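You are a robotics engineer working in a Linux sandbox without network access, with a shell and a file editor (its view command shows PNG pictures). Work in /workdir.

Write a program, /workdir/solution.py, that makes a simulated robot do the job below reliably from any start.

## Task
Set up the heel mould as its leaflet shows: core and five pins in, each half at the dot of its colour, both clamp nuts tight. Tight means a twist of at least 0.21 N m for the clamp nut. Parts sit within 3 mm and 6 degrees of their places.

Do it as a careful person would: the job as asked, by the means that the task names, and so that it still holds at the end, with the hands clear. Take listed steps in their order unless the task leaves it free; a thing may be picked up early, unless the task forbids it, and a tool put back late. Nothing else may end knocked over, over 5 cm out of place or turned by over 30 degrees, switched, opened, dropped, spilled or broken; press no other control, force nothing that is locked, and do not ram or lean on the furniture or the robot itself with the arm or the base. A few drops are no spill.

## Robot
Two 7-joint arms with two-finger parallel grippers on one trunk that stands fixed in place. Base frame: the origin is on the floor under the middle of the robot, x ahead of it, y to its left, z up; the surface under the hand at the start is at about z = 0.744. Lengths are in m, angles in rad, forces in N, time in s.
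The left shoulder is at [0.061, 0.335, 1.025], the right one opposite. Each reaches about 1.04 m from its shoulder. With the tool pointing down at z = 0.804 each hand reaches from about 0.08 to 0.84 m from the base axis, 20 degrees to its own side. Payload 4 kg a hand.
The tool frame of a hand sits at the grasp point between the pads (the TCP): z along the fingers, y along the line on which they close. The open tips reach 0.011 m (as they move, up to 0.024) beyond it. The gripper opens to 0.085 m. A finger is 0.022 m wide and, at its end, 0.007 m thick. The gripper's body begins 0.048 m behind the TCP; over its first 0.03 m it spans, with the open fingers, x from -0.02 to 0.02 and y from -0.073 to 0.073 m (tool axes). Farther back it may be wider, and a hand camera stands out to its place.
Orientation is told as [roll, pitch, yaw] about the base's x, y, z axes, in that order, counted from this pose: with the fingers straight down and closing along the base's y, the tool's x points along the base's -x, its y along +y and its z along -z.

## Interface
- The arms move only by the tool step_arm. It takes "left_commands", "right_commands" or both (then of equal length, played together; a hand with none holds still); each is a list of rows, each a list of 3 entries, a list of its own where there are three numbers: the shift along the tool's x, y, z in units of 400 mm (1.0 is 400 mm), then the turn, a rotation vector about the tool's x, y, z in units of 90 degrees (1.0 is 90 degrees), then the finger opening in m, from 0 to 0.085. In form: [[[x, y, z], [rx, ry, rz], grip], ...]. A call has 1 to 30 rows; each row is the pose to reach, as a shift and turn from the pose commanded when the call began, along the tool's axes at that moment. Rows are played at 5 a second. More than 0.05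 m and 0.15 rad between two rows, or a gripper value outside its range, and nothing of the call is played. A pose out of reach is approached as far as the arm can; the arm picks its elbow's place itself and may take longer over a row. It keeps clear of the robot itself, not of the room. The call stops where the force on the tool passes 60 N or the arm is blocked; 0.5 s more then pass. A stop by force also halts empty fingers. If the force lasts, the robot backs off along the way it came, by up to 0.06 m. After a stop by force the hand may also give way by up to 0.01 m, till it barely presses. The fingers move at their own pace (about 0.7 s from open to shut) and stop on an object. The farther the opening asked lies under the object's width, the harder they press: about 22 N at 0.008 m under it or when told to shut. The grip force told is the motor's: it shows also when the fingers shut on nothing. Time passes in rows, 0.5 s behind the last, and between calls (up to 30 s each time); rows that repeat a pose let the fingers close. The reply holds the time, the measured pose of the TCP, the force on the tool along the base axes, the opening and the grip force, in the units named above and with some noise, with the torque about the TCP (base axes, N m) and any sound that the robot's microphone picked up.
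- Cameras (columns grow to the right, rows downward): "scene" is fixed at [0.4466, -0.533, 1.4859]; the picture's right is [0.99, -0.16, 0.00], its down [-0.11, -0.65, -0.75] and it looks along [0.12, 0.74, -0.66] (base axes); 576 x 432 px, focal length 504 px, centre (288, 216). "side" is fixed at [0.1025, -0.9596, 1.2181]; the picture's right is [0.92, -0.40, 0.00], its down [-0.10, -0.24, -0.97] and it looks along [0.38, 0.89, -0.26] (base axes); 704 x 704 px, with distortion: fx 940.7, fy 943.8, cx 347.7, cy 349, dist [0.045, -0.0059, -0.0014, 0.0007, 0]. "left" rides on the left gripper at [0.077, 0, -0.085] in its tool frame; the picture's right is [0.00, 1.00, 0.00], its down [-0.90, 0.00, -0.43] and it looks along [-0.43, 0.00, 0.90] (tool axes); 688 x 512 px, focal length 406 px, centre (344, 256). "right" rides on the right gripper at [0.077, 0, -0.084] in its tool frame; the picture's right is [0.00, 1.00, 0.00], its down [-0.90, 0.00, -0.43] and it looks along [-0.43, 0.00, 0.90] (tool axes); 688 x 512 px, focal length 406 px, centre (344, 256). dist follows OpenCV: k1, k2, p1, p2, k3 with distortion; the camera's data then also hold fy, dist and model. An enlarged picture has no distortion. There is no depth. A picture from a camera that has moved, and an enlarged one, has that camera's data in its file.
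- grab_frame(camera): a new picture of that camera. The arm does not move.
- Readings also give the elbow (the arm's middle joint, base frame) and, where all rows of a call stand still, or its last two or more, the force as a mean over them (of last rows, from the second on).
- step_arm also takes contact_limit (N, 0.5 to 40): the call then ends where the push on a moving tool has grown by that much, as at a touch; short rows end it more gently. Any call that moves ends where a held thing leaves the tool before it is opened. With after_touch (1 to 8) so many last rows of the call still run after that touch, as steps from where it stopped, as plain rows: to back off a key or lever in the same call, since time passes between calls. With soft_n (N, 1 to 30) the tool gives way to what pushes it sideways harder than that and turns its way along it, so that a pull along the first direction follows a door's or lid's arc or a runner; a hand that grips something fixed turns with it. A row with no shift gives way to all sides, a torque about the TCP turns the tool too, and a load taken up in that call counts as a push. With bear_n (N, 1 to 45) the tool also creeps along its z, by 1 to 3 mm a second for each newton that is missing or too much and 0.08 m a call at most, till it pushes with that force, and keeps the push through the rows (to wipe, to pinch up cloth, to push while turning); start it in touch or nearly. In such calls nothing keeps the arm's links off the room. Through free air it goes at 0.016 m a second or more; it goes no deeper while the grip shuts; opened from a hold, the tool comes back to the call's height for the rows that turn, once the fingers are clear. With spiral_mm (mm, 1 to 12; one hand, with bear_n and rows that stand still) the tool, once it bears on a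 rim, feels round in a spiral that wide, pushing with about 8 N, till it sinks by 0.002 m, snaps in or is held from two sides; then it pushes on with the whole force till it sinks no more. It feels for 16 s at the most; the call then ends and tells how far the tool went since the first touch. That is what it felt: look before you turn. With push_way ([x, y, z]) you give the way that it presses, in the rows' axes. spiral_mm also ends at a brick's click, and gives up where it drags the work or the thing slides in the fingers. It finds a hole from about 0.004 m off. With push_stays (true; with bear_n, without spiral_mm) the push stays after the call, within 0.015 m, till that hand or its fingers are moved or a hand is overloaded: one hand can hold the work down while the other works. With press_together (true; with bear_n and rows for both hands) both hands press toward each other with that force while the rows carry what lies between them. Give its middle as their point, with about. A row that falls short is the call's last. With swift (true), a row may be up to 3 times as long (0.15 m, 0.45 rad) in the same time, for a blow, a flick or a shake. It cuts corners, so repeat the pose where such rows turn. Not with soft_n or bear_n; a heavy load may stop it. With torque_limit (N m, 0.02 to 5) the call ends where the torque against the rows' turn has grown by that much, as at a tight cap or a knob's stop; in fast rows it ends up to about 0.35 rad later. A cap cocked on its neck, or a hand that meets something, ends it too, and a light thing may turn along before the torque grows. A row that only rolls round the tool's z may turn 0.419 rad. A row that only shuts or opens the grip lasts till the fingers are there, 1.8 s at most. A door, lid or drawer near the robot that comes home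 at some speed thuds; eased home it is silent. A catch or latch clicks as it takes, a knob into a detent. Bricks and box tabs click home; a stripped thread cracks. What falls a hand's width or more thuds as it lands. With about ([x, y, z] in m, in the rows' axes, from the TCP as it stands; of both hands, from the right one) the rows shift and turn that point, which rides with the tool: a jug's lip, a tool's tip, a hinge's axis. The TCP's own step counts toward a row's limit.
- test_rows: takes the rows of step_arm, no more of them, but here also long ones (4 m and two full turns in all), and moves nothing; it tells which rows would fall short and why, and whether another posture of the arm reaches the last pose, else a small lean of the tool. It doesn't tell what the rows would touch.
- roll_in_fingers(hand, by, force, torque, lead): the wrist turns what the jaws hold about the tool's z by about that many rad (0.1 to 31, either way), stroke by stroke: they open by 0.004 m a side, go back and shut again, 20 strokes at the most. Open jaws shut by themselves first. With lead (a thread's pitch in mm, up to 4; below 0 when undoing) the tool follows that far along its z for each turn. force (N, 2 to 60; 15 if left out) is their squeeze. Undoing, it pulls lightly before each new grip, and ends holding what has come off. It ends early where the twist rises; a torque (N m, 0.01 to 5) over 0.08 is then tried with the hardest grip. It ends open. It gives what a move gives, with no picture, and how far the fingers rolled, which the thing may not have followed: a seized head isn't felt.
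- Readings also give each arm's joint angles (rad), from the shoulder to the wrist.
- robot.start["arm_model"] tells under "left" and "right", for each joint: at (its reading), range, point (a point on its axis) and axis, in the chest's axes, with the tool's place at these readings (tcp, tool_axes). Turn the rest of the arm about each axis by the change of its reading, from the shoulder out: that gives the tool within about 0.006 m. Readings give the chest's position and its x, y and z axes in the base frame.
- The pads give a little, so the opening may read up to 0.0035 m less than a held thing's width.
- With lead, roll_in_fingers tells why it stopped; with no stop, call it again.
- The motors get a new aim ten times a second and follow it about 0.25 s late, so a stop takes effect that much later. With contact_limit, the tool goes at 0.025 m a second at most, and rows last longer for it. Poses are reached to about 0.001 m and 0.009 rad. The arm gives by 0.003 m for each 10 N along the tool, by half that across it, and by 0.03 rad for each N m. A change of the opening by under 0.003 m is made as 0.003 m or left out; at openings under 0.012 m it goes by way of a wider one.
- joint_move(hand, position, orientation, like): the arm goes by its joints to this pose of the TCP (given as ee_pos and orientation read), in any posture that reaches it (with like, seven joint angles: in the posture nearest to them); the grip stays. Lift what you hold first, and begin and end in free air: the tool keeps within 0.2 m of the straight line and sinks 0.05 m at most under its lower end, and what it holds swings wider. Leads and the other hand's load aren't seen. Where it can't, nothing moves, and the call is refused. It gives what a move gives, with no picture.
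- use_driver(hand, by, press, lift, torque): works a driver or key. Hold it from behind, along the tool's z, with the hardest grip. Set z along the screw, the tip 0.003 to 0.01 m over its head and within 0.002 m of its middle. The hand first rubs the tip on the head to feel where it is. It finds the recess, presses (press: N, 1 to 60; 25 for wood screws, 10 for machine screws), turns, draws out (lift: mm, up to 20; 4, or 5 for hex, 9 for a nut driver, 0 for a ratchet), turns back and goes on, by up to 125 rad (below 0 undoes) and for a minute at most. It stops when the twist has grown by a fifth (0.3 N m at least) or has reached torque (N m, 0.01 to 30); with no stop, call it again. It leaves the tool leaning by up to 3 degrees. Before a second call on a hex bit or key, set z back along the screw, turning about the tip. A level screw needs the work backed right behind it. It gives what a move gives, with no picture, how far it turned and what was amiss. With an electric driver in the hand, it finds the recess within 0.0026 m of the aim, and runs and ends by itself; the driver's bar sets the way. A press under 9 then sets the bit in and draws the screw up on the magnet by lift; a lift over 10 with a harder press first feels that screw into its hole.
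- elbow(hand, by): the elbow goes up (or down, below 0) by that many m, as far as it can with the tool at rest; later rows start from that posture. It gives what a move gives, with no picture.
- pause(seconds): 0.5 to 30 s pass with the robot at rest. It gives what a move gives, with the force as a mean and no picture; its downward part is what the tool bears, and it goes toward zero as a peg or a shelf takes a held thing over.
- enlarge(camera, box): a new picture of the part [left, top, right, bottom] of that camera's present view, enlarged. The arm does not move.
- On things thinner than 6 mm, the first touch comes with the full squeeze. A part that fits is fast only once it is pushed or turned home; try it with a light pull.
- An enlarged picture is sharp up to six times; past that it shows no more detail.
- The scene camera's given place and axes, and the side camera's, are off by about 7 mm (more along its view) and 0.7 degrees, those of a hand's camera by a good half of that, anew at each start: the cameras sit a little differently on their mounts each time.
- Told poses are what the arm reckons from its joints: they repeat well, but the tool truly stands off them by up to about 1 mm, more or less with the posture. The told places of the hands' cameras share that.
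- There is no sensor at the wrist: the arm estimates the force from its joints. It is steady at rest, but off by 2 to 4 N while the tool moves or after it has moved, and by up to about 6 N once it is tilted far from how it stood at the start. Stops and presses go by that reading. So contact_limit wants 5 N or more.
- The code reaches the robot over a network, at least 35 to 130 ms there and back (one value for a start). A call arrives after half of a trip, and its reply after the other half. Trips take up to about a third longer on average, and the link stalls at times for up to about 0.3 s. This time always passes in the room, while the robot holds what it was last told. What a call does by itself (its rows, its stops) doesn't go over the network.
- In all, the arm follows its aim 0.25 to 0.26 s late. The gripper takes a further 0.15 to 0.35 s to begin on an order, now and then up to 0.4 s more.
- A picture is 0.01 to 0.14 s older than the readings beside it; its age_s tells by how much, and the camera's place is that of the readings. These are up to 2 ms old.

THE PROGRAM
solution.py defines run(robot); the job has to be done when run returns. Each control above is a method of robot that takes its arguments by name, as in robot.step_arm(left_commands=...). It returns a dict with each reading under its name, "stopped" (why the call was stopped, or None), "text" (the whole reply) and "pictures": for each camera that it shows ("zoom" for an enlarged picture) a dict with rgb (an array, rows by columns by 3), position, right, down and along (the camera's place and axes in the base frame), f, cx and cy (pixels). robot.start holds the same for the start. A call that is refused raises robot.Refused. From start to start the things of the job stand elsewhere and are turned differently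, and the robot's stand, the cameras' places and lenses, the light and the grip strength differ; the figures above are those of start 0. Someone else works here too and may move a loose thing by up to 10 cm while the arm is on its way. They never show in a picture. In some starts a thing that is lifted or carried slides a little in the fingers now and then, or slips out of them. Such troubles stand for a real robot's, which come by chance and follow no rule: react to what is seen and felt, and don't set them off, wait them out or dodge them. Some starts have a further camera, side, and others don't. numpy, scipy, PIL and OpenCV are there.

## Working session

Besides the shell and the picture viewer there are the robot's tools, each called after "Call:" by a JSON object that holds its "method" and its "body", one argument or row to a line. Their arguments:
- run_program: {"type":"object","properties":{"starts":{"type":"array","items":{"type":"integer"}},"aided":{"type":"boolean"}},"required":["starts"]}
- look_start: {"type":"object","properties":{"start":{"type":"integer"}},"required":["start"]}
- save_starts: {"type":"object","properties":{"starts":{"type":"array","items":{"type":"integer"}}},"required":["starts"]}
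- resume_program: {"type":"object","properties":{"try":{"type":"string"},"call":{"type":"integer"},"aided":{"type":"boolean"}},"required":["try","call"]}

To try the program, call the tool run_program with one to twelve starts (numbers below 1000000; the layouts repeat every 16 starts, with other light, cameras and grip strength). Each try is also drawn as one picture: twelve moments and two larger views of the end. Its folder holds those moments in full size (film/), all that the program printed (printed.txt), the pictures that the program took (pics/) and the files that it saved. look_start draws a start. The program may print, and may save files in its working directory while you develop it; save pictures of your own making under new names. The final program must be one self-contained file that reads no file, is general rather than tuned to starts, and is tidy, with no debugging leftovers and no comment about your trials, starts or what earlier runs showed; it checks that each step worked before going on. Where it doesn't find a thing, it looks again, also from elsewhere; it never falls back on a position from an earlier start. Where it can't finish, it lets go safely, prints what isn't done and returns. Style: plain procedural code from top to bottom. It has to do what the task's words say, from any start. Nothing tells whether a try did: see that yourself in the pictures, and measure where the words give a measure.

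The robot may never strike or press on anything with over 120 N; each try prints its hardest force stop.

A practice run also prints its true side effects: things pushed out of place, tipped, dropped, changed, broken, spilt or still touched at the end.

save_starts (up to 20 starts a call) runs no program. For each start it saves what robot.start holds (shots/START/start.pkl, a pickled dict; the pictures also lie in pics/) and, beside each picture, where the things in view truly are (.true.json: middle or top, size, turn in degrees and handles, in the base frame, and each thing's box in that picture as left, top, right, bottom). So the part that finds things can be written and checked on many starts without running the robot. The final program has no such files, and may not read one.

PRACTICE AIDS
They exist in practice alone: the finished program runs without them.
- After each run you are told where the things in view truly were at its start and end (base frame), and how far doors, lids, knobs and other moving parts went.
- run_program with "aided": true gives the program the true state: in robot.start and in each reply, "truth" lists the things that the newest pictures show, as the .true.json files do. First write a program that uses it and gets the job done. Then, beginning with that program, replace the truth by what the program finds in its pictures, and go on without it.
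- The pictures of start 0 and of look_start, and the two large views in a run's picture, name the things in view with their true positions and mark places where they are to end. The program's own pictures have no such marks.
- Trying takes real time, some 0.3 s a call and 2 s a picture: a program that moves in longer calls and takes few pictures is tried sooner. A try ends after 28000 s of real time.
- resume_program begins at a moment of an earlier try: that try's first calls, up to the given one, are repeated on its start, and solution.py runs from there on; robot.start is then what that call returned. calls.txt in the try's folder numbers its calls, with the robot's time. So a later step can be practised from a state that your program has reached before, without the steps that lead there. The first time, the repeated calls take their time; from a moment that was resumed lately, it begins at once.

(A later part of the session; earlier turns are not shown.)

```bash
cd /workdir && cat src/b_vision.py
```

```text
# ---------------------------------------------------------------- pictures

DIRECTIONS = 12
BENCH_CHROMA = np.float32([-0.155, -0.12])


def told_pose(picture):
    axes = np.stack([picture["right"], picture["down"], picture["along"]], axis=1)
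    return pose_of(picture["position"], Rotation.from_matrix(axes).as_rotvec())


def chroma_of(image):
    """Red and blue, each as the logarithm of its ratio to green."""
    levels = np.log(image + 6.0)
    return levels[..., ::2] - levels[..., 1:2]


def view_of(picture, arm, opening):
    """A hand camera's picture, with its corrected pose and the fingers that stand in it."""
    told = told_pose(picture)
    return Record(image=cv2.GaussianBlur(picture["rgb"].astype(np.float32), (0, 0), 0.8),
                  told=told, pose=told @ arm.correction, tool=told @ inverse(arm.mount),
                  f=picture["f"], centre=np.array([picture["cx"], picture["cy"]]) - 0.5,
                  size=np.array(picture["rgb"].shape[1::-1]), fingers=fingers_shape(opening),
                  bench_chroma=arm.bench_chroma, masks={}, responses={})


def project(view, points):
    local = (points - view.pose[:3, 3]) @ view.pose[:3, :3]
    return local[..., :2] / np.maximum(local[..., 2:], 0.01) * view.f + view.centre


def unproject(view, pixel, height):
    ray = view.pose[:3, :3] @ np.r_[(pixel - view.centre) / view.f, 1]
    return view.pose[:3, 3] + ray * (height - view.pose[2, 3]) / min(ray[2], -0.05)


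def pixel_size(view, point):
    return max((point - view.pose[:3, 3]) @ view.pose[:3, 2], 0.03) / view.f


def in_picture(view, pixels):
    return ((pixels > 3) & (pixels < view.size - 4)).all(axis=-1)


def sample(image, pixels):
    columns = np.clip(np.rint(pixels[..., 0]), 0, image.shape[1] - 1).astype(int)
    rows = np.clip(np.rint(pixels[..., 1]), 0, image.shape[0] - 1).astype(int)
    return image[rows, columns]


def mask_of(view, colour):
    """Pixels of a colour, judged against the bench's green to take out the colour cast, which glare lacks."""
    if not view.masks:
        glare = np.clip((view.image[..., 1:2] - 220) / 30, 0, 1)
        red, blue = np.moveaxis(chroma_of(view.image) - (1 - glare) * view.bench_chroma - glare * BENCH_CHROMA, 2, 0)
        purple, warm = red + blue, red - blue
        view.masks.update(
            bench=(purple < 0.15) & (warm > -0.14) & (warm < 0.18),
            grey=(purple > 0.15) & (warm > -0.12) & (warm < 0.22),
            red=(red > 0.38) & (purple > 0.42), blue=(warm < -0.12) & (blue > 0.17),
            brass=(warm > 0.2) & (purple < 0.12) | (glare[..., 0] > 0.6) & (red < 0.38),
            wood=(red > 0.27) & (blue < -0.02) & (purple > 0.06) & (purple < 0.42))
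    return view.masks[colour]


def silhouette(view, bodies):
    """Pixels covered by any of the (shape, pose) bodies."""
    mask = np.zeros(view.image.shape[:2], np.uint8)
    for shape, pose in bodies:
        for solid in shape.solids:
            pixels = np.clip(project(view, apply(pose, solid.corners)), -5000, 5000)
            cv2.fillConvexPoly(mask, cv2.convexHull(np.rint(pixels).astype(np.int32)), 1)
    return mask > 0


def disc(radius):
    return cv2.getStructuringElement(cv2.MORPH_ELLIPSE, (2 * int(radius) + 1,) * 2)


def grown(mask, radius):
    return cv2.dilate(mask.astype(np.uint8), disc(radius)) > 0


def hidden(eye, points, bodies):
    """Which points have one of the (shape, pose) bodies between them and the eye."""
    result = np.zeros(len(points), bool)
    sight = unit(points - eye)
    for shape, pose in bodies:
        towards = apply(pose, shape.middle) - eye
        near = np.flatnonzero(towards @ towards - (sight @ towards) ** 2 < shape.radius ** 2)
        if not len(near):
            continue
        starts = (points[near] - pose[:3, 3]) @ pose[:3, :3]
        rays = (eye - points[near]) @ pose[:3, :3]
        for solid in shape.solids:
            outside = starts @ solid.planes[:, :3].T + solid.planes[:, 3] + 0.2 * MM
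            rates = rays @ solid.planes[:, :3].T + 1e-12
            crossing = -outside / rates
            enters = np.where(rates < 0, crossing, 0).max(axis=1)
            leaves = np.where(rates > 0, crossing, 1).min(axis=1)
            result[near] |= enters < leaves
    return result


def in_sight(view, points, bodies):
    return (in_picture(view, project(view, points))
            & ~hidden(view.pose[:3, 3], points, [(view.fingers, view.tool), *bodies]))


def visible_edges(view, shape, pose, others):
    """The edge points in sight, their pixels and picture normals, and the share that is in sight."""
    eye = (view.pose[:3, 3] - pose[:3, 3]) @ pose[:3, :3]
    rows = [shape.edges]
    for x, y, radius, low, high in shape.posts:
        span = max(np.hypot(eye[0] - x, eye[1] - y), radius, 1e-6)
        bearing, aside = np.arctan2(eye[1] - y, eye[0] - x), np.arccos(radius / span)
        rows += [[(x + radius * np.cos(angle), y + radius * np.sin(angle), z, 0, 0, 1)
                  for z in np.arange(low + 0.5 * MM, high, 1.5 * MM if radius else 4 * MM)]
                 for angle in (bearing - aside, bearing + aside)]
    edges = np.vstack(rows)
    edges = edges[~hidden(eye, edges[:, :3], [(shape, np.eye(4))])]
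    points = apply(pose, edges[:, :3])
    seen = in_sight(view, points, others)
    points, tangents = points[seen], edges[seen, 3:] @ pose[:3, :3].T
    pixels = project(view, points)
    along = unit(project(view, points + 0.1 * MM * tangents) - pixels)
    return points, pixels, along[:, ::-1] * (-1, 1), seen.sum() / max(len(seen), 1)


def edge_offsets(view, pixels, normals, span):
    """Distance along each normal to the likeliest edge within span pixels, and its strength."""
    steps = np.arange(-np.ceil(2 * span) - 2, np.ceil(2 * span) + 3) / 2
    profile = 0
    for aside in (-1.5, 0, 1.5):
        start = pixels + aside * normals[:, ::-1] * (1, -1)
        spots = (start[:, None] + steps[:, None] * normals[:, None]).astype(np.float32)
        profile = profile + cv2.remap(view.image, spots, None, cv2.INTER_LINEAR,
                                      borderMode=cv2.BORDER_REPLICATE) / 3
    slope = length(profile[:, 2:] - profile[:, :-2])
    before, here, after, steps = slope[:, :-2], slope[:, 1:-1], slope[:, 2:], steps[2:-2]
    merit = ((here >= before) & (here > after)) * np.sqrt(here) * np.exp(-(steps / span) ** 2)
    best = np.arange(len(pixels)), merit.argmax(axis=1)
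    bend = np.minimum(before[best] - 2 * here[best] + after[best], -1e-6)
    fine = np.clip(0.25 * (before[best] - after[best]) / bend, -0.5, 0.5)
    return steps[best[1]] + fine, here[best] * (merit[best] > 0)


def fit(views, shape, pose, others, spread, span, axes=None):
    """Refine a pose on the pictures' edges, which are sought span metres around the model's.

    spread: how far the pose may shift along and turn about the axes (upright ones if not given).
    """
    axes = pose_of(apply(pose, shape.middle)) if axes is None else axes
    spread, start, change = np.array(spread), inverse(axes) @ pose, np.zeros(6)
    for share in (1, 1, 0.7, 0.5, 0.35, 0.25, 0.2):
        rows, errors = [], []
        for view in views:
            points, pixels, normals, _ = visible_edges(view, shape, pose, others)
            if len(points) < 6:
                continue
            size = pixel_size(view, points.mean(0))
            within = max(share * span / size, 0.4 * MM / size, 1.5)
            offsets, strengths = edge_offsets(view, pixels, normals, within)
            depths = (points - view.pose[:3, 3]) @ view.pose[:3, 2]
            pull = np.c_[normals * view.f, -(normals * (pixels - view.centre)).sum(1)] / depths[:, None]
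            pull = pull @ view.pose[:3, :3].T @ axes[:3, :3]
            row = np.c_[pull, np.cross(apply(inverse(axes), points), pull)] * spread
            rows.append(row[strengths > 4] / (0.4 * within))
            errors.append(offsets[strengths > 4] / (0.4 * within))
        if not rows:
            break
        rows, errors, step = np.vstack(rows), np.concatenate(errors), np.zeros(6)
        for _ in range(5):
            weighted = rows.T / (1 + (errors - rows @ step) ** 2) ** 2
            step = np.linalg.solve(weighted @ rows + np.eye(6), weighted @ errors - change)
        change += step
        pose = axes @ pose_of(*(change * spread).reshape(2, 3)) @ start
    return pose


def grain_of(shape):
    """The detail at which a part is first searched."""
    return max(shape.radius / 40, 0.5 * MM)


def edge_response(view, scale):
    """How much each pixel of the shrunken picture looks like an edge, for each direction."""
    if scale not in view.responses:
        small = cv2.resize(view.image, None, fx=scale, fy=scale, interpolation=cv2.INTER_AREA)
        dx, dy = (cv2.Sobel(small, cv2.CV_32F, *order) / 8 for order in ((1, 0), (0, 1)))
        cos, sin = (dx * dx - dy * dy).sum(2), 2 * (dx * dy).sum(2)
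        power = np.hypot(cos, sin) + 1e-6
        strength = np.sqrt(power) / (np.sqrt(power) + 8)
        view.responses[scale] = np.stack([
            cv2.GaussianBlur(strength * (0.5 + (cos * np.cos(a) + sin * np.sin(a)) / (2 * power)) ** 6, (0, 0), 0.7)
            for a in np.arange(DIRECTIONS, dtype=np.float32) * 2 * np.pi / DIRECTIONS])
    return view.responses[scale]


def slide(view, shape, pose, others, span):
    """Shift a pose level, by up to span, to where its edges match best. Gives (match, pose)."""
    _, pixels, normals, share = visible_edges(view, shape, pose, others)
    if len(pixels) < 8:
        return 0.0, pose
    middle = apply(pose, shape.middle)
    size = pixel_size(view, middle)
    scale = min(1.0, 2 ** (round(2 * np.log2(size / grain_of(shape))) / 2))
    response = edge_response(view, scale)
    limit = int(np.ceil(span / size * scale))
    steps = np.arange(-limit, limit + 1)
    columns, rows = np.rint((pixels + 0.5) * scale - 0.5).astype(int).T
    ways = np.rint(np.arctan2(normals[:, 1], normals[:, 0]) / np.pi * DIRECTIONS).astype(int) % DIRECTIONS
    rows = np.clip(rows[:, None] + steps, 0, response.shape[1] - 1)
    columns = np.clip(columns[:, None] + steps, 0, response.shape[2] - 1)
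    match = response[ways[:, None, None], rows[:, :, None], columns[:, None, :]].mean(axis=0)
    row, column = np.unravel_index(match.argmax(), match.shape)
    spot = unproject(view, project(view, middle) + steps[[column, row]] / scale, middle[2])
    return match.max() * share ** 0.3, shifted(pose, spot - middle)


def rating(view, shape, pose, others):
    """How well the picture's edges bear out the part at this pose (0 to 1), and the share in sight."""
    points, pixels, normals, share = visible_edges(view, shape, pose, others)
    if len(points) < 8:
        return 0.0, 0.0
    slack = 0.6 + 0.25 * MM / pixel_size(view, points.mean(0))
    offsets, strengths = edge_offsets(view, pixels, normals, 2.5 * slack)
    return np.mean((abs(offsets) < slack) * np.clip(strengths / 4 - 0.5, 0, 1)), share


def colouring(view, shape, pose, others):
    """How well the colours fit (0 to 1): the part and its dots have theirs, and its surroundings another."""
    mask, score = mask_of(view, shape.colour), 1.0
    tops = apply(pose, shape.skin[shape.normals @ pose[2, :3] > 0.4])
    tops = tops[::len(tops) // 150 + 1]
    tops = tops[in_sight(view, tops, [(shape, pose), *others])]
    if len(tops):
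        score *= min(1.0, sample(mask, project(view, tops)).mean() / 0.7)
    for point, colour in shape.dots if pose[2, 2] > 0.5 else ():
        spot = apply(pose, point[None])
        if in_sight(view, spot, others)[0] and not sample(mask_of(view, colour), project(view, spot))[0]:
            score *= 0.3
    margin = 1.5 + 1.5 * MM / pixel_size(view, apply(pose, shape.middle))
    inner = grown(silhouette(view, [(shape, pose)]), margin)
    around = grown(inner, margin) & ~inner & ~silhouette(view, others)
    return score * (1 - mask[around].mean() ** 2) if around.any() else score


def level_spread(shape, height=0.1 * MM):
    return [5 * MM, 5 * MM, height, 1e-4, 1e-4, 2 * MM / shape.radius]


def patches(view, colour, radius, height, others):
    """Points at that height where the picture has a patch of this colour and size, plainest first."""
    mask = mask_of(view, colour) & ~grown(silhouette(view, [(view.fingers, view.tool), *others]), 2)
    pixels = radius / pixel_size(view, unproject(view, view.size / 2, height))
    scale = min(1.0, 5 / pixels)
    small = cv2.resize(mask.astype(np.float32), None, fx=scale, fy=scale, interpolation=cv2.INTER_AREA)
    near, far = (cv2.GaussianBlur(small, (0, 0), width * pixels * scale, borderType=cv2.BORDER_CONSTANT)
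                 for width in (0.6, 1.2))
    contrast = near - far
    rows, columns = np.nonzero((contrast == cv2.dilate(contrast, disc(3))) & (contrast > 0.04))
    order = np.argsort((contrast * (far - 1))[rows, columns])[:12]
    return [unproject(view, (np.array([columns[i], rows[i]]) + 0.5) / scale - 0.5, height) for i in order]


def trial_poses(shape, tilt):
    return [resting(shape, tilt, yaw) for yaw in yaws_of(shape, tilt, np.clip(0.005 / shape.radius, 5 * DEG, 12 * DEG))]


def bodies_near(bodies, point, distance):
    return [(shape, pose) for shape, pose in bodies if length(apply(pose, shape.middle) - point) < shape.radius + distance]


def match(view, shape, spot, floor, others, doubt=0.3 * MM):
    """The best (score, pose) of a part that rests at height floor with its anchor near the spot."""
    anchor, _, radius = shape.anchor
    others = bodies_near(others, spot, shape.radius + 0.03)
    found = [(0.0, None)]
    for tilt in shape.tilts:
        guesses = []
        for pose in trial_poses(shape, tilt):
            pose = shifted(pose, np.r_[(spot - apply(pose, anchor))[:2], floor])
            guesses.append(slide(view, shape, pose, others, max(0.4 * radius + 3 * grain_of(shape), 0.01)))
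        for likeness, pose in ranked(guesses)[:3]:
            if likeness > 0.15:
                pose = fit([view], shape, pose, others, level_spread(shape, doubt), 3 * grain_of(shape))
                score, share = rating(view, shape, pose, others)
                found.append((score * min(1, share / 0.8) * colouring(view, shape, pose, others), pose))
    return ranked(found)[0]


def ranked(entries):
    return sorted(entries, key=lambda entry: -entry[0])


def detect(view, shape, floor, others, doubt=0.3 * MM):
    """Places where the part may rest on a surface at height floor, as (score, pose), best first."""
    anchor, colour, radius = shape.anchor
    spots = patches(view, colour, radius, floor + apply(resting(shape, shape.tilts[0], 0), anchor)[2], others)
    return ranked(match(view, shape, spot, floor, others, doubt) for spot in spots)
```

```bash
cd /workdir && cat src/c_motion.py src/d_sight.py
```

```text
# ---------------------------------------------------------------- moving the arms

UPPER_ARM, FOREARM, WRIST_TO_TCP = 0.4208, 0.3143, 0.3095
LONGEST_SPAN = 0.727
FULL_OPENING = 0.085
CRUISE = 0.095
TOUCH = 10.0


class Trouble(Exception):
    """A step didn't work out; the text says how."""


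def tool_in(readings, hand):
    turn = Rotation.from_euler("xyz", readings[hand + "_orientation"]).as_rotvec()
    return pose_of(readings[hand + "_ee_pos"], turn) @ DOWN


def arm_of(start, hand):
    picture, tool = start["pictures"][hand], tool_in(start, hand)
    joints = np.array(start["arm_model"][hand]["point"]) @ start["chest axes"] + start["chest position"]
    chroma = chroma_of(picture["rgb"][:300].astype(np.float32)).reshape(-1, 2)
    return Record(hand=hand, side=np.sign(joints[0, 1]), shoulder=np.r_[joints[0, :2], joints[1, 2]],
                  tool=tool, aim=tool, elbow=np.array(start[hand + "_elbow"]), joints=start[hand + "_joint angles"],
                  opening=FULL_OPENING, width=start[hand + "_grip_width"],
                  load=None, grip=None, hold=None, gripped=0.0,
                  mount=inverse(tool) @ told_pose(picture), correction=np.eye(4), f=picture["f"],
                  size=np.array(picture["rgb"].shape[1::-1]),
                  bench_chroma=np.median(chroma, axis=0))


def between(a, b, share):
    pose = a @ pose_of(turn=share * turn_between(a, b))
    return shifted(pose, share * (b[:3, 3] - a[:3, 3]))


def close_to(a, b, distance, angle):
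    return length(a[:3, 3] - b[:3, 3]) < distance and length(turn_between(a, b)) < angle


def take_readings(arm, reply, target=None):
    """Note a reply. Rows count from the commanded pose, so that is tracked too, as the arm's aim."""
    arm.tool = tool_in(reply, arm.hand)
    arm.elbow = np.array(reply[arm.hand + "_elbow"])
    arm.joints = reply[arm.hand + "_joint angles"]
    arm.width = reply[arm.hand + "_grip_width"]
    reached = target is not None and not reply["stopped"] and close_to(arm.tool, target, 2.5 * MM, 0.02)
    arm.aim = between(target, arm.tool, 0.3) if reached else arm.tool
    return reply


def named(job, name):
    return [thing for thing in job.things if thing.name == name]


def middle_of(thing):
    return apply(thing.pose, thing.shape.middle)


def forget(thing):
    if thing.pose is not None:
        thing.last_pose, thing.pose, thing.score = thing.pose, None, 0.0


def lose(thing, how):
    forget(thing)
    raise Trouble(f"the {thing.name} {how}")


def held_pose(arm):
    return arm.tool @ inverse(arm.hold)


def unload(arm):
    thing, arm.load = arm.load, None
    thing.pose = held_pose(arm)
    return thing


def follow(job, arm, poses, pace=0.045, **options):
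    """Go through the poses in straight lines, pace metres a row. Gives why it stopped, or None."""
    while poses:
        steps = []
        for a, b in zip([arm.aim] + poses, poses):
            count = 1 + int(max(length(b[:3, 3] - a[:3, 3]) / pace, length(turn_between(a, b)) / 0.145))
            steps += [between(a, b, (i + 1) / count) for i in range(count)]
        steps, poses = steps[:30], steps[30:]
        rows = [[((inverse(arm.aim) @ step)[:3, 3] / 0.4).tolist(),
                 (turn_between(arm.aim, step) / (90 * DEG)).tolist(), float(arm.opening)] for step in steps]
        reply = take_readings(arm, job.robot.step_arm(**{arm.hand + "_commands": rows}, **options), steps[-1])
        if arm.load is not None and ("left the tool" in reply["text"] or arm.width < arm.gripped / 3):
            lose(unload(arm), "slipped out of the fingers")
        if reply["stopped"]:
            return reply["stopped"]
    return None


def set_fingers(job, arm, opening):
    if opening != arm.opening:
        arm.opening = opening
        follow(job, arm, [arm.aim] * 2)


def posture(arm, tool, elbow=None):
    """The arm's figures for a tool pose, with the elbow at its highest unless it is given."""
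    wrist = tool[:3, 3] - WRIST_TO_TCP * tool[:3, 2]
    span, way = length(wrist - arm.shoulder), unit(wrist - arm.shoulder)
    if elbow is None:
        along = (UPPER_ARM ** 2 - FOREARM ** 2 + span ** 2) / (2 * span)
        elbow = arm.shoulder + along * way + np.sqrt(max(UPPER_ARM ** 2 - along ** 2, 0)) * unit(UP - way * way[2])
    forearm = unit(wrist - elbow)
    hinge = unit(np.cross(elbow - arm.shoulder, forearm))
    twist = np.arctan2(tool[:3, 2] @ hinge, tool[:3, 2] @ np.cross(hinge, forearm))
    x, y, z = forearm @ tool[:3, :3]
    return Record(span=span, way=way, elbow=elbow, twist=twist, bend=np.arccos(z), roll=np.arctan2(y, x))


def strain(arm, tool):
    """0 where the arm is at ease, 1 or so near a limit, infinite beyond one."""
    state = posture(arm, tool)
    slack = np.array([(LONGEST_SPAN - state.span) / 0.03, (state.span - 0.27) / 0.05,
                      (1.97 - state.bend) / 0.2, (state.bend - 0.3) / 0.2,
                      (100 * DEG - abs(state.twist)) / (25 * DEG), (162 * DEG - abs(state.roll)) / (25 * DEG)])
    return (np.maximum(1 - slack, 0) ** 2).sum() if slack.min() >= 0 else np.inf


def within_reach(arm, tool):
    state = posture(arm, tool)
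    return shifted(tool, -max(state.span - LONGEST_SPAN, 0) * 1.1 * state.way * (1, 1, 0))


def swept_boxes(arm):
    """The boxes of the gripper and of what it carries."""
    boxes = gripper_boxes(arm.width)
    if arm.load is None:
        return boxes
    corners = apply(inverse(arm.hold), arm.load.shape.corners)
    return np.vstack([boxes, [[corners.min(0), corners.max(0)]]])


def bodies(job, *left_out):
    """(shape, pose) of every thing whose place is known."""
    return [(thing.shape, thing.pose) for thing in job.things
            if thing.pose is not None and not any(thing is other for other in left_out)]


def obstacles(job, *left_out):
    return np.vstack([job.clutter] + [apply(pose, shape.skin[shape.normals @ pose[2, :3] > -0.5])
                                      for shape, pose in bodies(job, *left_out)])


def swing(arm, corners):
    """Poses through the corners, rolled so that the last joint doesn't run into its stop."""
    felt = posture(arm, arm.tool, arm.elbow).roll
    first = felt + (posture(arm, corners[0]).roll - felt + np.pi) % (2 * np.pi) - np.pi
    last = posture(arm, corners[-1]).roll
    axis = np.cross(corners[0][:3, 2], corners[-1][:3, 2])
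    lean = unit(axis) * np.arctan2(length(axis), corners[0][:3, 2] @ corners[-1][:3, 2])
    places = np.array([corner[:3, 3] for corner in corners])
    count = 2 + int(max(length(np.diff(places, axis=0)).max() * (len(places) - 1) / 0.042,
                        (abs(last - first) + length(lean)) / 0.125))
    path = []
    for share in np.arange(1, count) / count:
        pose = pose_of(turn=share * lean) @ corners[0]
        pose[:3, 3] = [np.interp(share, np.linspace(0, 1, len(places)), values) for values in places.T]
        pose = within_reach(arm, pose)
        path.append(pose @ yawed(posture(arm, pose).roll - first - share * (last - first)))
    return path


def route(job, arm, target):
    """A way up, across and down that keeps the hand and its load clear of everything known."""
    boxes, points = swept_boxes(arm), obstacles(job, arm.load)
    points = points[points[:, 2] > job.floor + CRUISE - 0.03]

    def aloft(pose):
        return within_reach(arm, raised(pose, max(job.floor + CRUISE - lowest(pose, boxes), 0)))

    start, end = aloft(arm.aim), aloft(target)
    options = []
    for back in (0.0, 0.05, 0.1, 0.16, 0.24):
        detour = [shifted(between(start, end, share), (-back, 0, 0)) for share in (1 / 3, 2 / 3)]
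        path = [aloft(pose) for pose in swing(arm, [start, *detour, end])]
        options.append((min(gaps(points, pose, boxes).min() for pose in path) - 0.01 * back, path))
        if options[-1][0] > 0.012:
            break
    return [start, *max(options, key=lambda option: option[0])[1], end, target]


def approach(job, arm, target):
    """Move through free air to a pose, or as near to it as the arm can get."""
    for _ in range(3):
        if close_to(arm.tool, target, 3 * MM, 0.02):
            return
        sag = posture(arm, arm.tool).elbow[2] - arm.elbow[2]
        if sag > 0.08:
            take_readings(arm, job.robot.elbow(hand=arm.hand, by=float(sag)))
        if follow(job, arm, route(job, arm, target)):
            raise Trouble(f"the {arm.hand} hand was stopped on its way")


def travel(job, arm, target):
    approach(job, arm, target)
    if not close_to(arm.tool, target, 6 * MM, 0.04):
        raise Trouble(f"the {arm.hand} hand didn't get where it was sent")


def untwist(job, arm):
    """Bring an arm whose shoulder is wound round towards its stop into the ordinary posture."""
    if abs(arm.joints[0]) > 90 * DEG:
        like = [0.0, 0.4, 0.0, 1.5, 0.0, 1.3, float(np.clip(arm.joints[6], -2.5, 2.5))]
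        turn = Rotation.from_matrix((arm.tool @ DOWN)[:3, :3]).as_euler("xyz")
        take_readings(arm, job.robot.joint_move(hand=arm.hand, position=arm.tool[:3, 3].tolist(),
                                                orientation=turn.tolist(), like=like))


def gazing(arm, point, distance, bearing, slant, row=0.0):
    """Tool pose whose camera sees a point from that bearing, slant radians off the vertical.

    row: the angle by which the point lies from the middle of the picture towards the fingers.
    """
    camera = pose_of(point) @ yawed(bearing) @ pose_of(turn=(0, slant, 0)) @ pose_of(distance * UP)
    camera = camera @ DOWN @ yawed(-90 * DEG) @ pose_of(turn=(row, 0, 0))
    return camera @ inverse(arm.mount)


def outward(job, arm, points):
    """How far points lie from the mould along the bench, towards the arm's own side."""
    along = job.base.pose[:3, np.argmax(abs(job.base.pose[1, :2]))]
    return (points - job.base.pose[:3, 3]) @ along * np.sign(along[1]) * arm.side


def stand_by(job, arm, clear_of=None):
    """Wait on the arm's own side with the camera on the mould, or farther out, clear of a point."""
    post = gazing(arm, job.base.pose[:3, 3], 0.48, arm.side * 112 * DEG, 53 * DEG, 8 * DEG)
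    if clear_of is not None and outward(job, arm, clear_of) > 0.07:
        post = shifted(post, (0, 0.07 * arm.side, 0))
    approach(job, arm, post)
    set_fingers(job, arm, FULL_OPENING)


def make_way(job, arm, point=None):
    """Send the other arm aside, so that this one can work at the point or at the mould."""
    for other in job.arms:
        if other is not arm:
            stand_by(job, other, point)


# ---------------------------------------------------------------- finding things

BENCH_HEIGHT = 0.744
STATION_END = 0.55
SURE, LIKELY = 0.78, 0.55


def look(job, arm, point=None, radius=0.0):
    """A view from the arm's camera, enlarged to show that radius around a point if one is given."""
    if point is not None:
        camera = Record(pose=arm.tool @ arm.mount @ arm.correction, f=arm.f, centre=arm.size / 2)
        share = max(2 * radius / pixel_size(camera, point) / arm.size[1], 1 / 6)
        if share < 0.9:
            size = np.rint(share * arm.size)
            corner = np.clip(np.rint(project(camera, point) - size / 2), 0, arm.size - size)
            reply = job.robot.enlarge(camera=arm.hand, box=[int(v) for v in (*corner, *(corner + size))])
            return view_of(reply["pictures"]["zoom"], arm, arm.width)
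    return view_of(job.robot.grab_frame(camera=arm.hand)["pictures"][arm.hand], arm, arm.width)


def overhead(arm, point, way):
    """A pose from which the camera looks straight down on a point; it rides on the outer side if way is 1."""
    return within_reach(arm, gazing(arm, point, 0.42, way * arm.side * 90 * DEG, 0))


def find_base(job):
    """Look for the base plate from where the hands are, then from over the bench."""
    moves = [(arm, arm.tool) for arm in job.arms]
    moves += [(arm, overhead(arm, (x, arm.tool[1, 3], job.floor), -1)) for x in (0.6, 0.45) for arm in job.arms]
    for arm, pose in moves:
        approach(job, arm, pose)
        for score, found in detect(look(job, arm), job.base.shape, job.floor, [], 0.01)[:1]:
            if score > LIKELY:
                job.base.pose = found
                return
    raise Trouble("the base plate is nowhere to be seen")


def calibrate(job, arm):
    """Look at the base plate from all round, to learn how the camera truly sits on the hand."""
    shape, centre = job.base.shape, job.base.pose[:3, 3]
    home = np.arctan2(*(arm.shoulder - centre)[1::-1])
    marks = MM * np.array([(x, y, 0) for x in (-95, 95) for y in (-65, 65)] + [(x, y, 54) for x, y in STUDS])
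    sightings, spread = [], [0.01] * 3 + [0.02] * 3
    for bearing, aside, back in ((-50, 0, 28), (-135, -18, 5), (135, 0, -8), (50, 18, 5)):
        lean = yawed(home) @ pose_of(turn=(aside * DEG, back * DEG, 0))
        approach(job, arm, within_reach(arm, pose_of(centre) @ lean
                                      @ gazing(arm, (0, 0, 0), 0.29, bearing * DEG, 15 * DEG, -10 * DEG)))
        view = look(job, arm)
        starts = (slide(view, shape, raised(job.base.pose, 0.012 * z), [], 0.04)[1] for z, in nearest_first(2))
        score, pose = best_fit([view], shape, (fit([view], shape, start, [], spread, 6 * MM) for start in starts),
                               [], spread, 2 * MM)
        if score > LIKELY:
            sightings.append((view, project(view, apply(pose, marks))))
    if len(sightings) < 3:
        raise Trouble(f"the {arm.hand} camera can't make out the base plate")

    def unpacked(values):
        return pose_of(values[:3], values[3:6]), job.base.pose @ pose_of(values[6:9], values[9] * UP)

    def misfit(values):
        correction, base = unpacked(values)
        for view, _ in sightings:
            view.pose = view.told @ correction
        return np.concatenate([(project(view, apply(base, marks)) - pixels).ravel() for view, pixels in sightings]
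                              + [30 * values[:6]])

    arm.correction, base = unpacked(least_squares(misfit, np.zeros(10), loss="soft_l1", x_scale=0.01).x)
    return base


def notice(job, arm, view, things):
    """Look for the things in the arm's present view, enlarging whatever may be one of them."""
    for thing in things:
        others = bodies(job, thing)
        for score, pose in detect(view, thing.shape, job.floor, others)[:3]:
            if thing.score < SURE and score > max(0.25, thing.score - 0.25):
                spot = apply(pose, thing.shape.anchor[0])
                score, pose = match(look(job, arm, spot, 2 * thing.shape.radius), thing.shape, spot, job.floor, others)
                if score > max(thing.score, LIKELY):
                    thing.score, thing.pose = score, pose
    return view


def clutter_in(job, views):
    """Points over whatever else stands on the bench.

    Small things are taken as 5 cm high, large ones as rising steeply away from the robot, like the leaflet.
    """
    cell = 5 * MM
    grid = np.stack(np.meshgrid(np.arange(0.2, 1.1, cell), np.arange(-0.7, 0.7, cell), job.floor, indexing="ij"),
                    axis=-1)[:, :, 0]
    bare, known = np.zeros((2, *grid.shape[:2]), bool)
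    for view in views:
        pixels = project(view, grid)
        seen = in_picture(view, pixels) & ~sample(grown(silhouette(view, [(view.fingers, view.tool)]), 8), pixels)
        bare |= seen & sample(cv2.medianBlur(mask_of(view, "bench").astype(np.uint8), 7) > 0, pixels)
        known |= seen & sample(grown(silhouette(view, bodies(job)), 2), pixels)
    covered = ~bare & ~known & (np.cumsum(bare, axis=0) > 4)
    covered = cv2.morphologyEx(covered.astype(np.uint8), cv2.MORPH_OPEN, disc(3))
    _, labels, figures, _ = cv2.connectedComponentsWithStats(covered)
    large = (covered > 0) & (figures[labels, cv2.CC_STAT_AREA] * cell ** 2 > 0.02)
    ramp = np.minimum(1.9 * cell * np.cumsum(np.cumsum(large, axis=0) > 0, axis=0), 0.3)
    heights = np.maximum(ramp, 0.05 * ((covered > 0) & ~large))
    tops = (grid + heights[..., None] * UP)[:, ::2][(heights[:, ::2] > 0) & (heights[:, ::2] < 0.3)]
    ends = grid[::3][abs(abs(outward(job, job.arms[0], grid[::3])) - STATION_END) < cell / 2]
    walls = [ends + height * UP for height in np.arange(0, 0.5, 0.02)]
    return np.vstack([tops, *walls]), grid[~grown(~bare & ~known, 6)]


def missing(job, score=LIKELY):
    """The things to look for on the bench; a pin is among them only once it has gone astray."""
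    return [thing for thing in job.things if not thing.seated and thing.score < score and thing.name != "pin"]


def visit(job, station):
    """The view from one of the stations over the bench. The first one is kept, to tell changes by."""
    make_way(job, station.arm)
    approach(job, station.arm, station.pose)
    set_fingers(job, station.arm, FULL_OPENING)
    view = look(job, station.arm)
    station.view = station.view or view
    return view


def survey(job):
    """Go over the whole bench with both cameras, for the parts and for whatever else stands there."""
    job.stations = []
    for arm in job.arms[::-1]:
        for ahead, out, way in ((0.1, 0.08, -1), (-0.04, 0.06, -1), (-0.02, 0.25, -1), (-0.02, 0.3, 1)):
            point = job.base.pose[:3, 3] + (ahead, arm.side * out, -PLATE_HEIGHT)
            job.stations.append(Record(arm=arm, point=point, pose=overhead(arm, point, way), view=None))
            notice(job, arm, visit(job, job.stations[-1]), missing(job, SURE))
    job.clutter, job.room = clutter_in(job, [station.view for station in job.stations])


def rack_seats(job):
    """The poses of pins in those holes of the rack in which none is known to stand."""
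    seats = [job.rack.pose @ pose_of(MM * np.r_[hole, 5]) for hole in RACK_HOLES if job.rack.pose is not None]
    pins = [pose for shape, pose in bodies(job) if shape is SHAPES["pin"]]
    return [seat for seat in seats if all(length((pin - seat)[:3, 3]) > 5 * MM for pin in pins)]


def fingers_in(views):
    return [(view.fingers, view.tool) for view in views]


def views_of_mould(job, point, radius):
    """Both cameras' views of a place at the mould, each set right by the base plate that it shows."""
    views = [look(job, arm, point, 0.085) for arm in job.arms]
    loads = [(arm.load.shape, held_pose(arm)) for arm in job.arms if arm.load is not None]
    others = bodies(job, job.base) + fingers_in(views) + loads
    for i, arm in enumerate(job.arms):
        sight = (job.base.pose - views[i].pose)[:3, 3]
        seen, axes = job.base.pose, shifted(views[i].pose, sight)
        for span in (0.014 * length(sight), 2 * MM):
            seen = fit([views[i]], job.base.shape, seen, others, [span, span, 0.7 * MM] + [0.001] * 3, span, axes)
        if radius < 0.03:
            views[i] = look(job, arm, point, radius + 0.015)
        views[i].pose, views[i].tool = job.base.pose @ inverse(seen) @ [views[i].pose, views[i].tool]
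    return views


def joint_rating(views, shape, pose, others):
    scores, shares = np.transpose([rating(view, shape, pose, others) for view in views])
    return scores @ shares / max(shares.sum(), 0.3)


def nearest_first(*limits):
    """All rows of whole numbers within these limits either way, the smallest first."""
    return sorted(product(*(range(-limit, limit + 1) for limit in limits)), key=length)


def best_fit(views, shape, guesses, others, spread, span, axes=None):
    """The (score, pose) of the fit from the first guess, unless that is in doubt and another is clearly better."""
    found, others = [], others + fingers_in(views)
    for guess in guesses:
        pose = fit(views, shape, guess, others, spread, span, axes)
        found.append((joint_rating(views, shape, pose, others), pose))
        if found[-1][0] > SURE + 0.1 * (len(found) > 1):
            break
    return max(found, key=lambda entry: entry[0] + 0.08 * (entry is found[0]))


def inspect(job, thing, place):
    """Look for a part at a place on the mould or in the rack, or a little above it. Tells whether it is there."""
    views = views_of_mould(job, apply(place, thing.shape.middle), thing.shape.radius)
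    tip = 2 * MM / thing.shape.radius
    if thing.name == "clamp nut":
        guesses = [raised(place, height * MM) @ yawed(turn * DEG)
                   for height in range(0, 10, 2) for turn in range(0, 51, 13)]
    else:
        guesses = [raised(place, 2 * MM * z) @ pose_of(turn=(tip * x, tip * y, 0))
                   for x, y, z in nearest_first(*((1, 2, 4) if thing.shape.turns else (0, 0, 4))) if z >= 0]
    score, pose = best_fit(views, thing.shape, guesses, bodies(job, thing), [MM] * 3 + [max(0.02, 0.4 * tip)] * 2 + [0.04], 1.5 * MM)
    if score > LIKELY:
        thing.score, thing.pose = score, pose
    return score > LIKELY


def confirm(job, arm, thing):
    """Measure a thing's place anew, as it may have been moved. Tells whether it is still there."""
    view = look(job, arm, middle_of(thing), thing.shape.radius + 0.02)
    guesses = [shifted(thing.pose, (2.5 * MM * x, 2.5 * MM * y, 0)) for x, y in nearest_first(1, 1)]
    thing.score, pose = best_fit([view], thing.shape, guesses, bodies(job, thing), level_spread(thing.shape), 2.5 * MM)
    if thing.score > LIKELY:
        thing.pose = pose
    else:
        forget(thing)
    return thing.pose is not None


def look_down(job, point):
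    """Bring a camera over a point. Gives its arm."""
    arm = max(job.arms, key=lambda arm: outward(job, arm, point))
    make_way(job, arm)
    approach(job, arm, overhead(arm, np.r_[point[:2], job.floor], 1 if outward(job, arm, point) > 0.25 else -1))
    set_fingers(job, arm, FULL_OPENING)
    return arm


def look_around(job, point):
    """Look down on a place: check the loose things round it, and look for all that are missing."""
    arm = look_down(job, point)
    for thing in job.things:
        if not thing.seated and thing.pose is not None and thing.name != "pin":
            if length((middle_of(thing) - point)[:2]) < 0.1 + thing.shape.radius / 2:
                confirm(job, arm, thing)
    notice(job, arm, look(job, arm), missing(job))


def count_pins(job):
    """See which holes of the rack still hold a pin."""
    pins = [pin for pin in named(job, "pin") if not pin.seated]
    for pin in pins:
        forget(pin)
    for arm in job.arms:
        stand_by(job, arm)
    for seat in rack_seats(job):
        if pins and inspect(job, pins[-1], seat):
            pins.pop()


def height_map(job):
    """The height of whatever is known to stand on the bench, in cells of 2 mm."""
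    heights = np.full((800, 700), job.floor, np.float32)
    points = obstacles(job)
    columns, rows = np.clip(np.rint(cell_of(points)), 0, (699, 799)).astype(int).T
    np.maximum.at(heights, (rows, columns), points[:, 2])
    return cv2.erode(cv2.dilate(heights, None), None)


def cell_of(points):
    return (points[:, :2] + (0, 0.8)) / (2 * MM)


def settled(heights, shape, pose):
    """The pose in which a part comes to lie if it is let down here, or None if it would tumble on."""
    for _ in range(3):
        middle, points = apply(pose, shape.middle), apply(pose, shape.skin[shape.normals @ pose[2, :3] < -0.4])
        depths = np.c_[(points - middle)[:, :2], sample(heights, cell_of(points)) - points[:, 2]]
        planes = ConvexHull(np.vstack([depths, -UP]), qhull_options="QJ").equations
        planes = planes[planes[:, 2] > 1e-3]
        plane = planes[np.argmax(planes[:, 3] / planes[:, 2])]
        if plane[2] < 0.7:
            return None
        turn = np.cross(UP, plane[:3])
        pose = pose_of(middle - plane[3] / plane[2] * UP, turn) @ shifted(pose, -middle)
        if length(turn) < 0.03:
            break
    return pose


def find_lodged(job, thing, views, centre):
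    """Try the part as it would settle at each spot round the centre, and keep what the views bear out best."""
    shape, heights = thing.shape, height_map(job)
    coloured = grown(mask_of(views[0], shape.colour), 0.012 / pixel_size(views[0], centre))
    trials = [pose for tilt in shape.tilts for pose in trial_poses(shape, tilt)
              if shape.radius < 0.04 or any(close_to(pose, twin, np.inf, 60 * DEG) for twin in twins(shape, thing.last_pose))]

    def nudged(pose, span):
        pose = settled(heights, shape, pose)
        if pose is None:
            return 0.0, None
        return slide(views[0], shape, pose, bodies_near(bodies(job), pose[:3, 3], shape.radius + 0.01), span)

    guesses = [shifted(pose, centre + (0.016 * x, 0.016 * y, 0)) for x, y in nearest_first(6, 6)[:129] for pose in trials]
    guesses = [nudged(pose, 0.009) for pose in guesses
               if sample(coloured, project(views[0], apply(pose, shape.corners))).mean() > 0.9]
    guesses = ranked(nudged(pose, 0.004) for likeness, pose in ranked(guesses)[:150] if likeness > 0)[:40]
    for pose in [pose for likeness, pose in guesses if likeness > 0]:
        score, pose = best_fit(views, shape, [pose], bodies(job), [3 * MM] * 3 + [0.05, 0.05, 0.1], 2 * MM + 2 * grain_of(shape))
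        score *= colouring(views[0], shape, pose, bodies(job))
        if score > max(thing.score, LIKELY):
            thing.score, thing.pose = score, pose


def find_streak(job, pin, views, centre):
    """Find a pin, however it stands or lies, as a row of spots in free air where every view shows something thin."""
    steps = np.arange(-0.1, 0.1, 1.2 * MM)
    points = np.stack(np.meshgrid(centre[0] + steps, centre[1] + steps, np.arange(1.2, 31, 1.2) * MM), -1).reshape(-1, 3)
    points[:, 2] += sample(cv2.dilate(height_map(job), None), cell_of(points))
    for view in views:
        plain = cv2.medianBlur(view.image.astype(np.uint8), 2 * int(6 * MM / pixel_size(view, centre)) + 1)
        thin = grown(length(view.image - plain) > 5 + 0.06 * length(plain), 0.8 * MM / pixel_size(view, centre))
        points = points[sample(thin, project(view, points)) & (points[:, 2] < job.floor + 0.07)]
    tree = cKDTree(points)
    count, labels = connected_components(tree.sparse_distance_matrix(tree, 2.5 * MM))
    for cluster in (points[labels == label] for label in range(count) if (labels == label).sum() > 40):
        middle, (variances, axes) = cluster.mean(0), np.linalg.eigh(np.cov(cluster.T))
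        score = 1 - abs(np.sqrt(12 * variances[2]) / 0.028 - 1) - np.sqrt(variances[1]) / 0.01
        if score > max(pin.score, LIKELY):
            x, y, z = axes[:, 2]
            pose = pose_of(middle) @ yawed(np.arctan2(y, x)) @ pose_of(turn=(0, np.arccos(z), 0)) @ pose_of(-pin.shape.middle)
            lying = settled(height_map(job), pin.shape, pose) if abs(z) < 0.15 else None
            pin.score, pin.pose = score, pose if lying is None else lying


def find_fallen(job, thing):
    """Look from three sides for a part that may have come down on other things, near where it was last."""
    centre = apply(thing.last_pose, thing.shape.middle) * (1, 1, 0) + (job.floor + 0.02) * UP
    arm, radius = look_down(job, centre), 0.09 + thing.shape.radius
    views, home = [look(job, arm, centre, radius)], np.arctan2(*(arm.shoulder - centre)[1::-1])
    for bearing in (home - 65 * DEG, home + 65 * DEG):
        approach(job, arm, within_reach(arm, gazing(arm, centre, 0.34, bearing, 28 * DEG)))
        views.append(look(job, arm, centre, radius))
    (find_streak if thing.name == "pin" else find_lodged)(job, thing, views, centre)


def seek(job, thing, goal):
    """Find a thing again: at its place, near where it was last, or anywhere on the bench."""
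    if thing.last_pose is not None:
        last = apply(thing.last_pose, thing.shape.middle)
        if length((last - apply(goal, thing.shape.middle))[:2]) < 0.03:
            for arm in job.arms:
                stand_by(job, arm)
            if inspect(job, thing, goal):
                return
        look_around(job, last)
    if thing.pose is None and thing.name == "pin":
        count_pins(job)
    if thing.pose is None and thing.last_pose is not None:
        find_fallen(job, thing)
    if thing.pose is None:
        survey(job)
    if thing.pose is None:
        job.things.sort(key=lambda other: other is thing)
        raise Trouble(f"the {thing.name} is nowhere to be seen")
```

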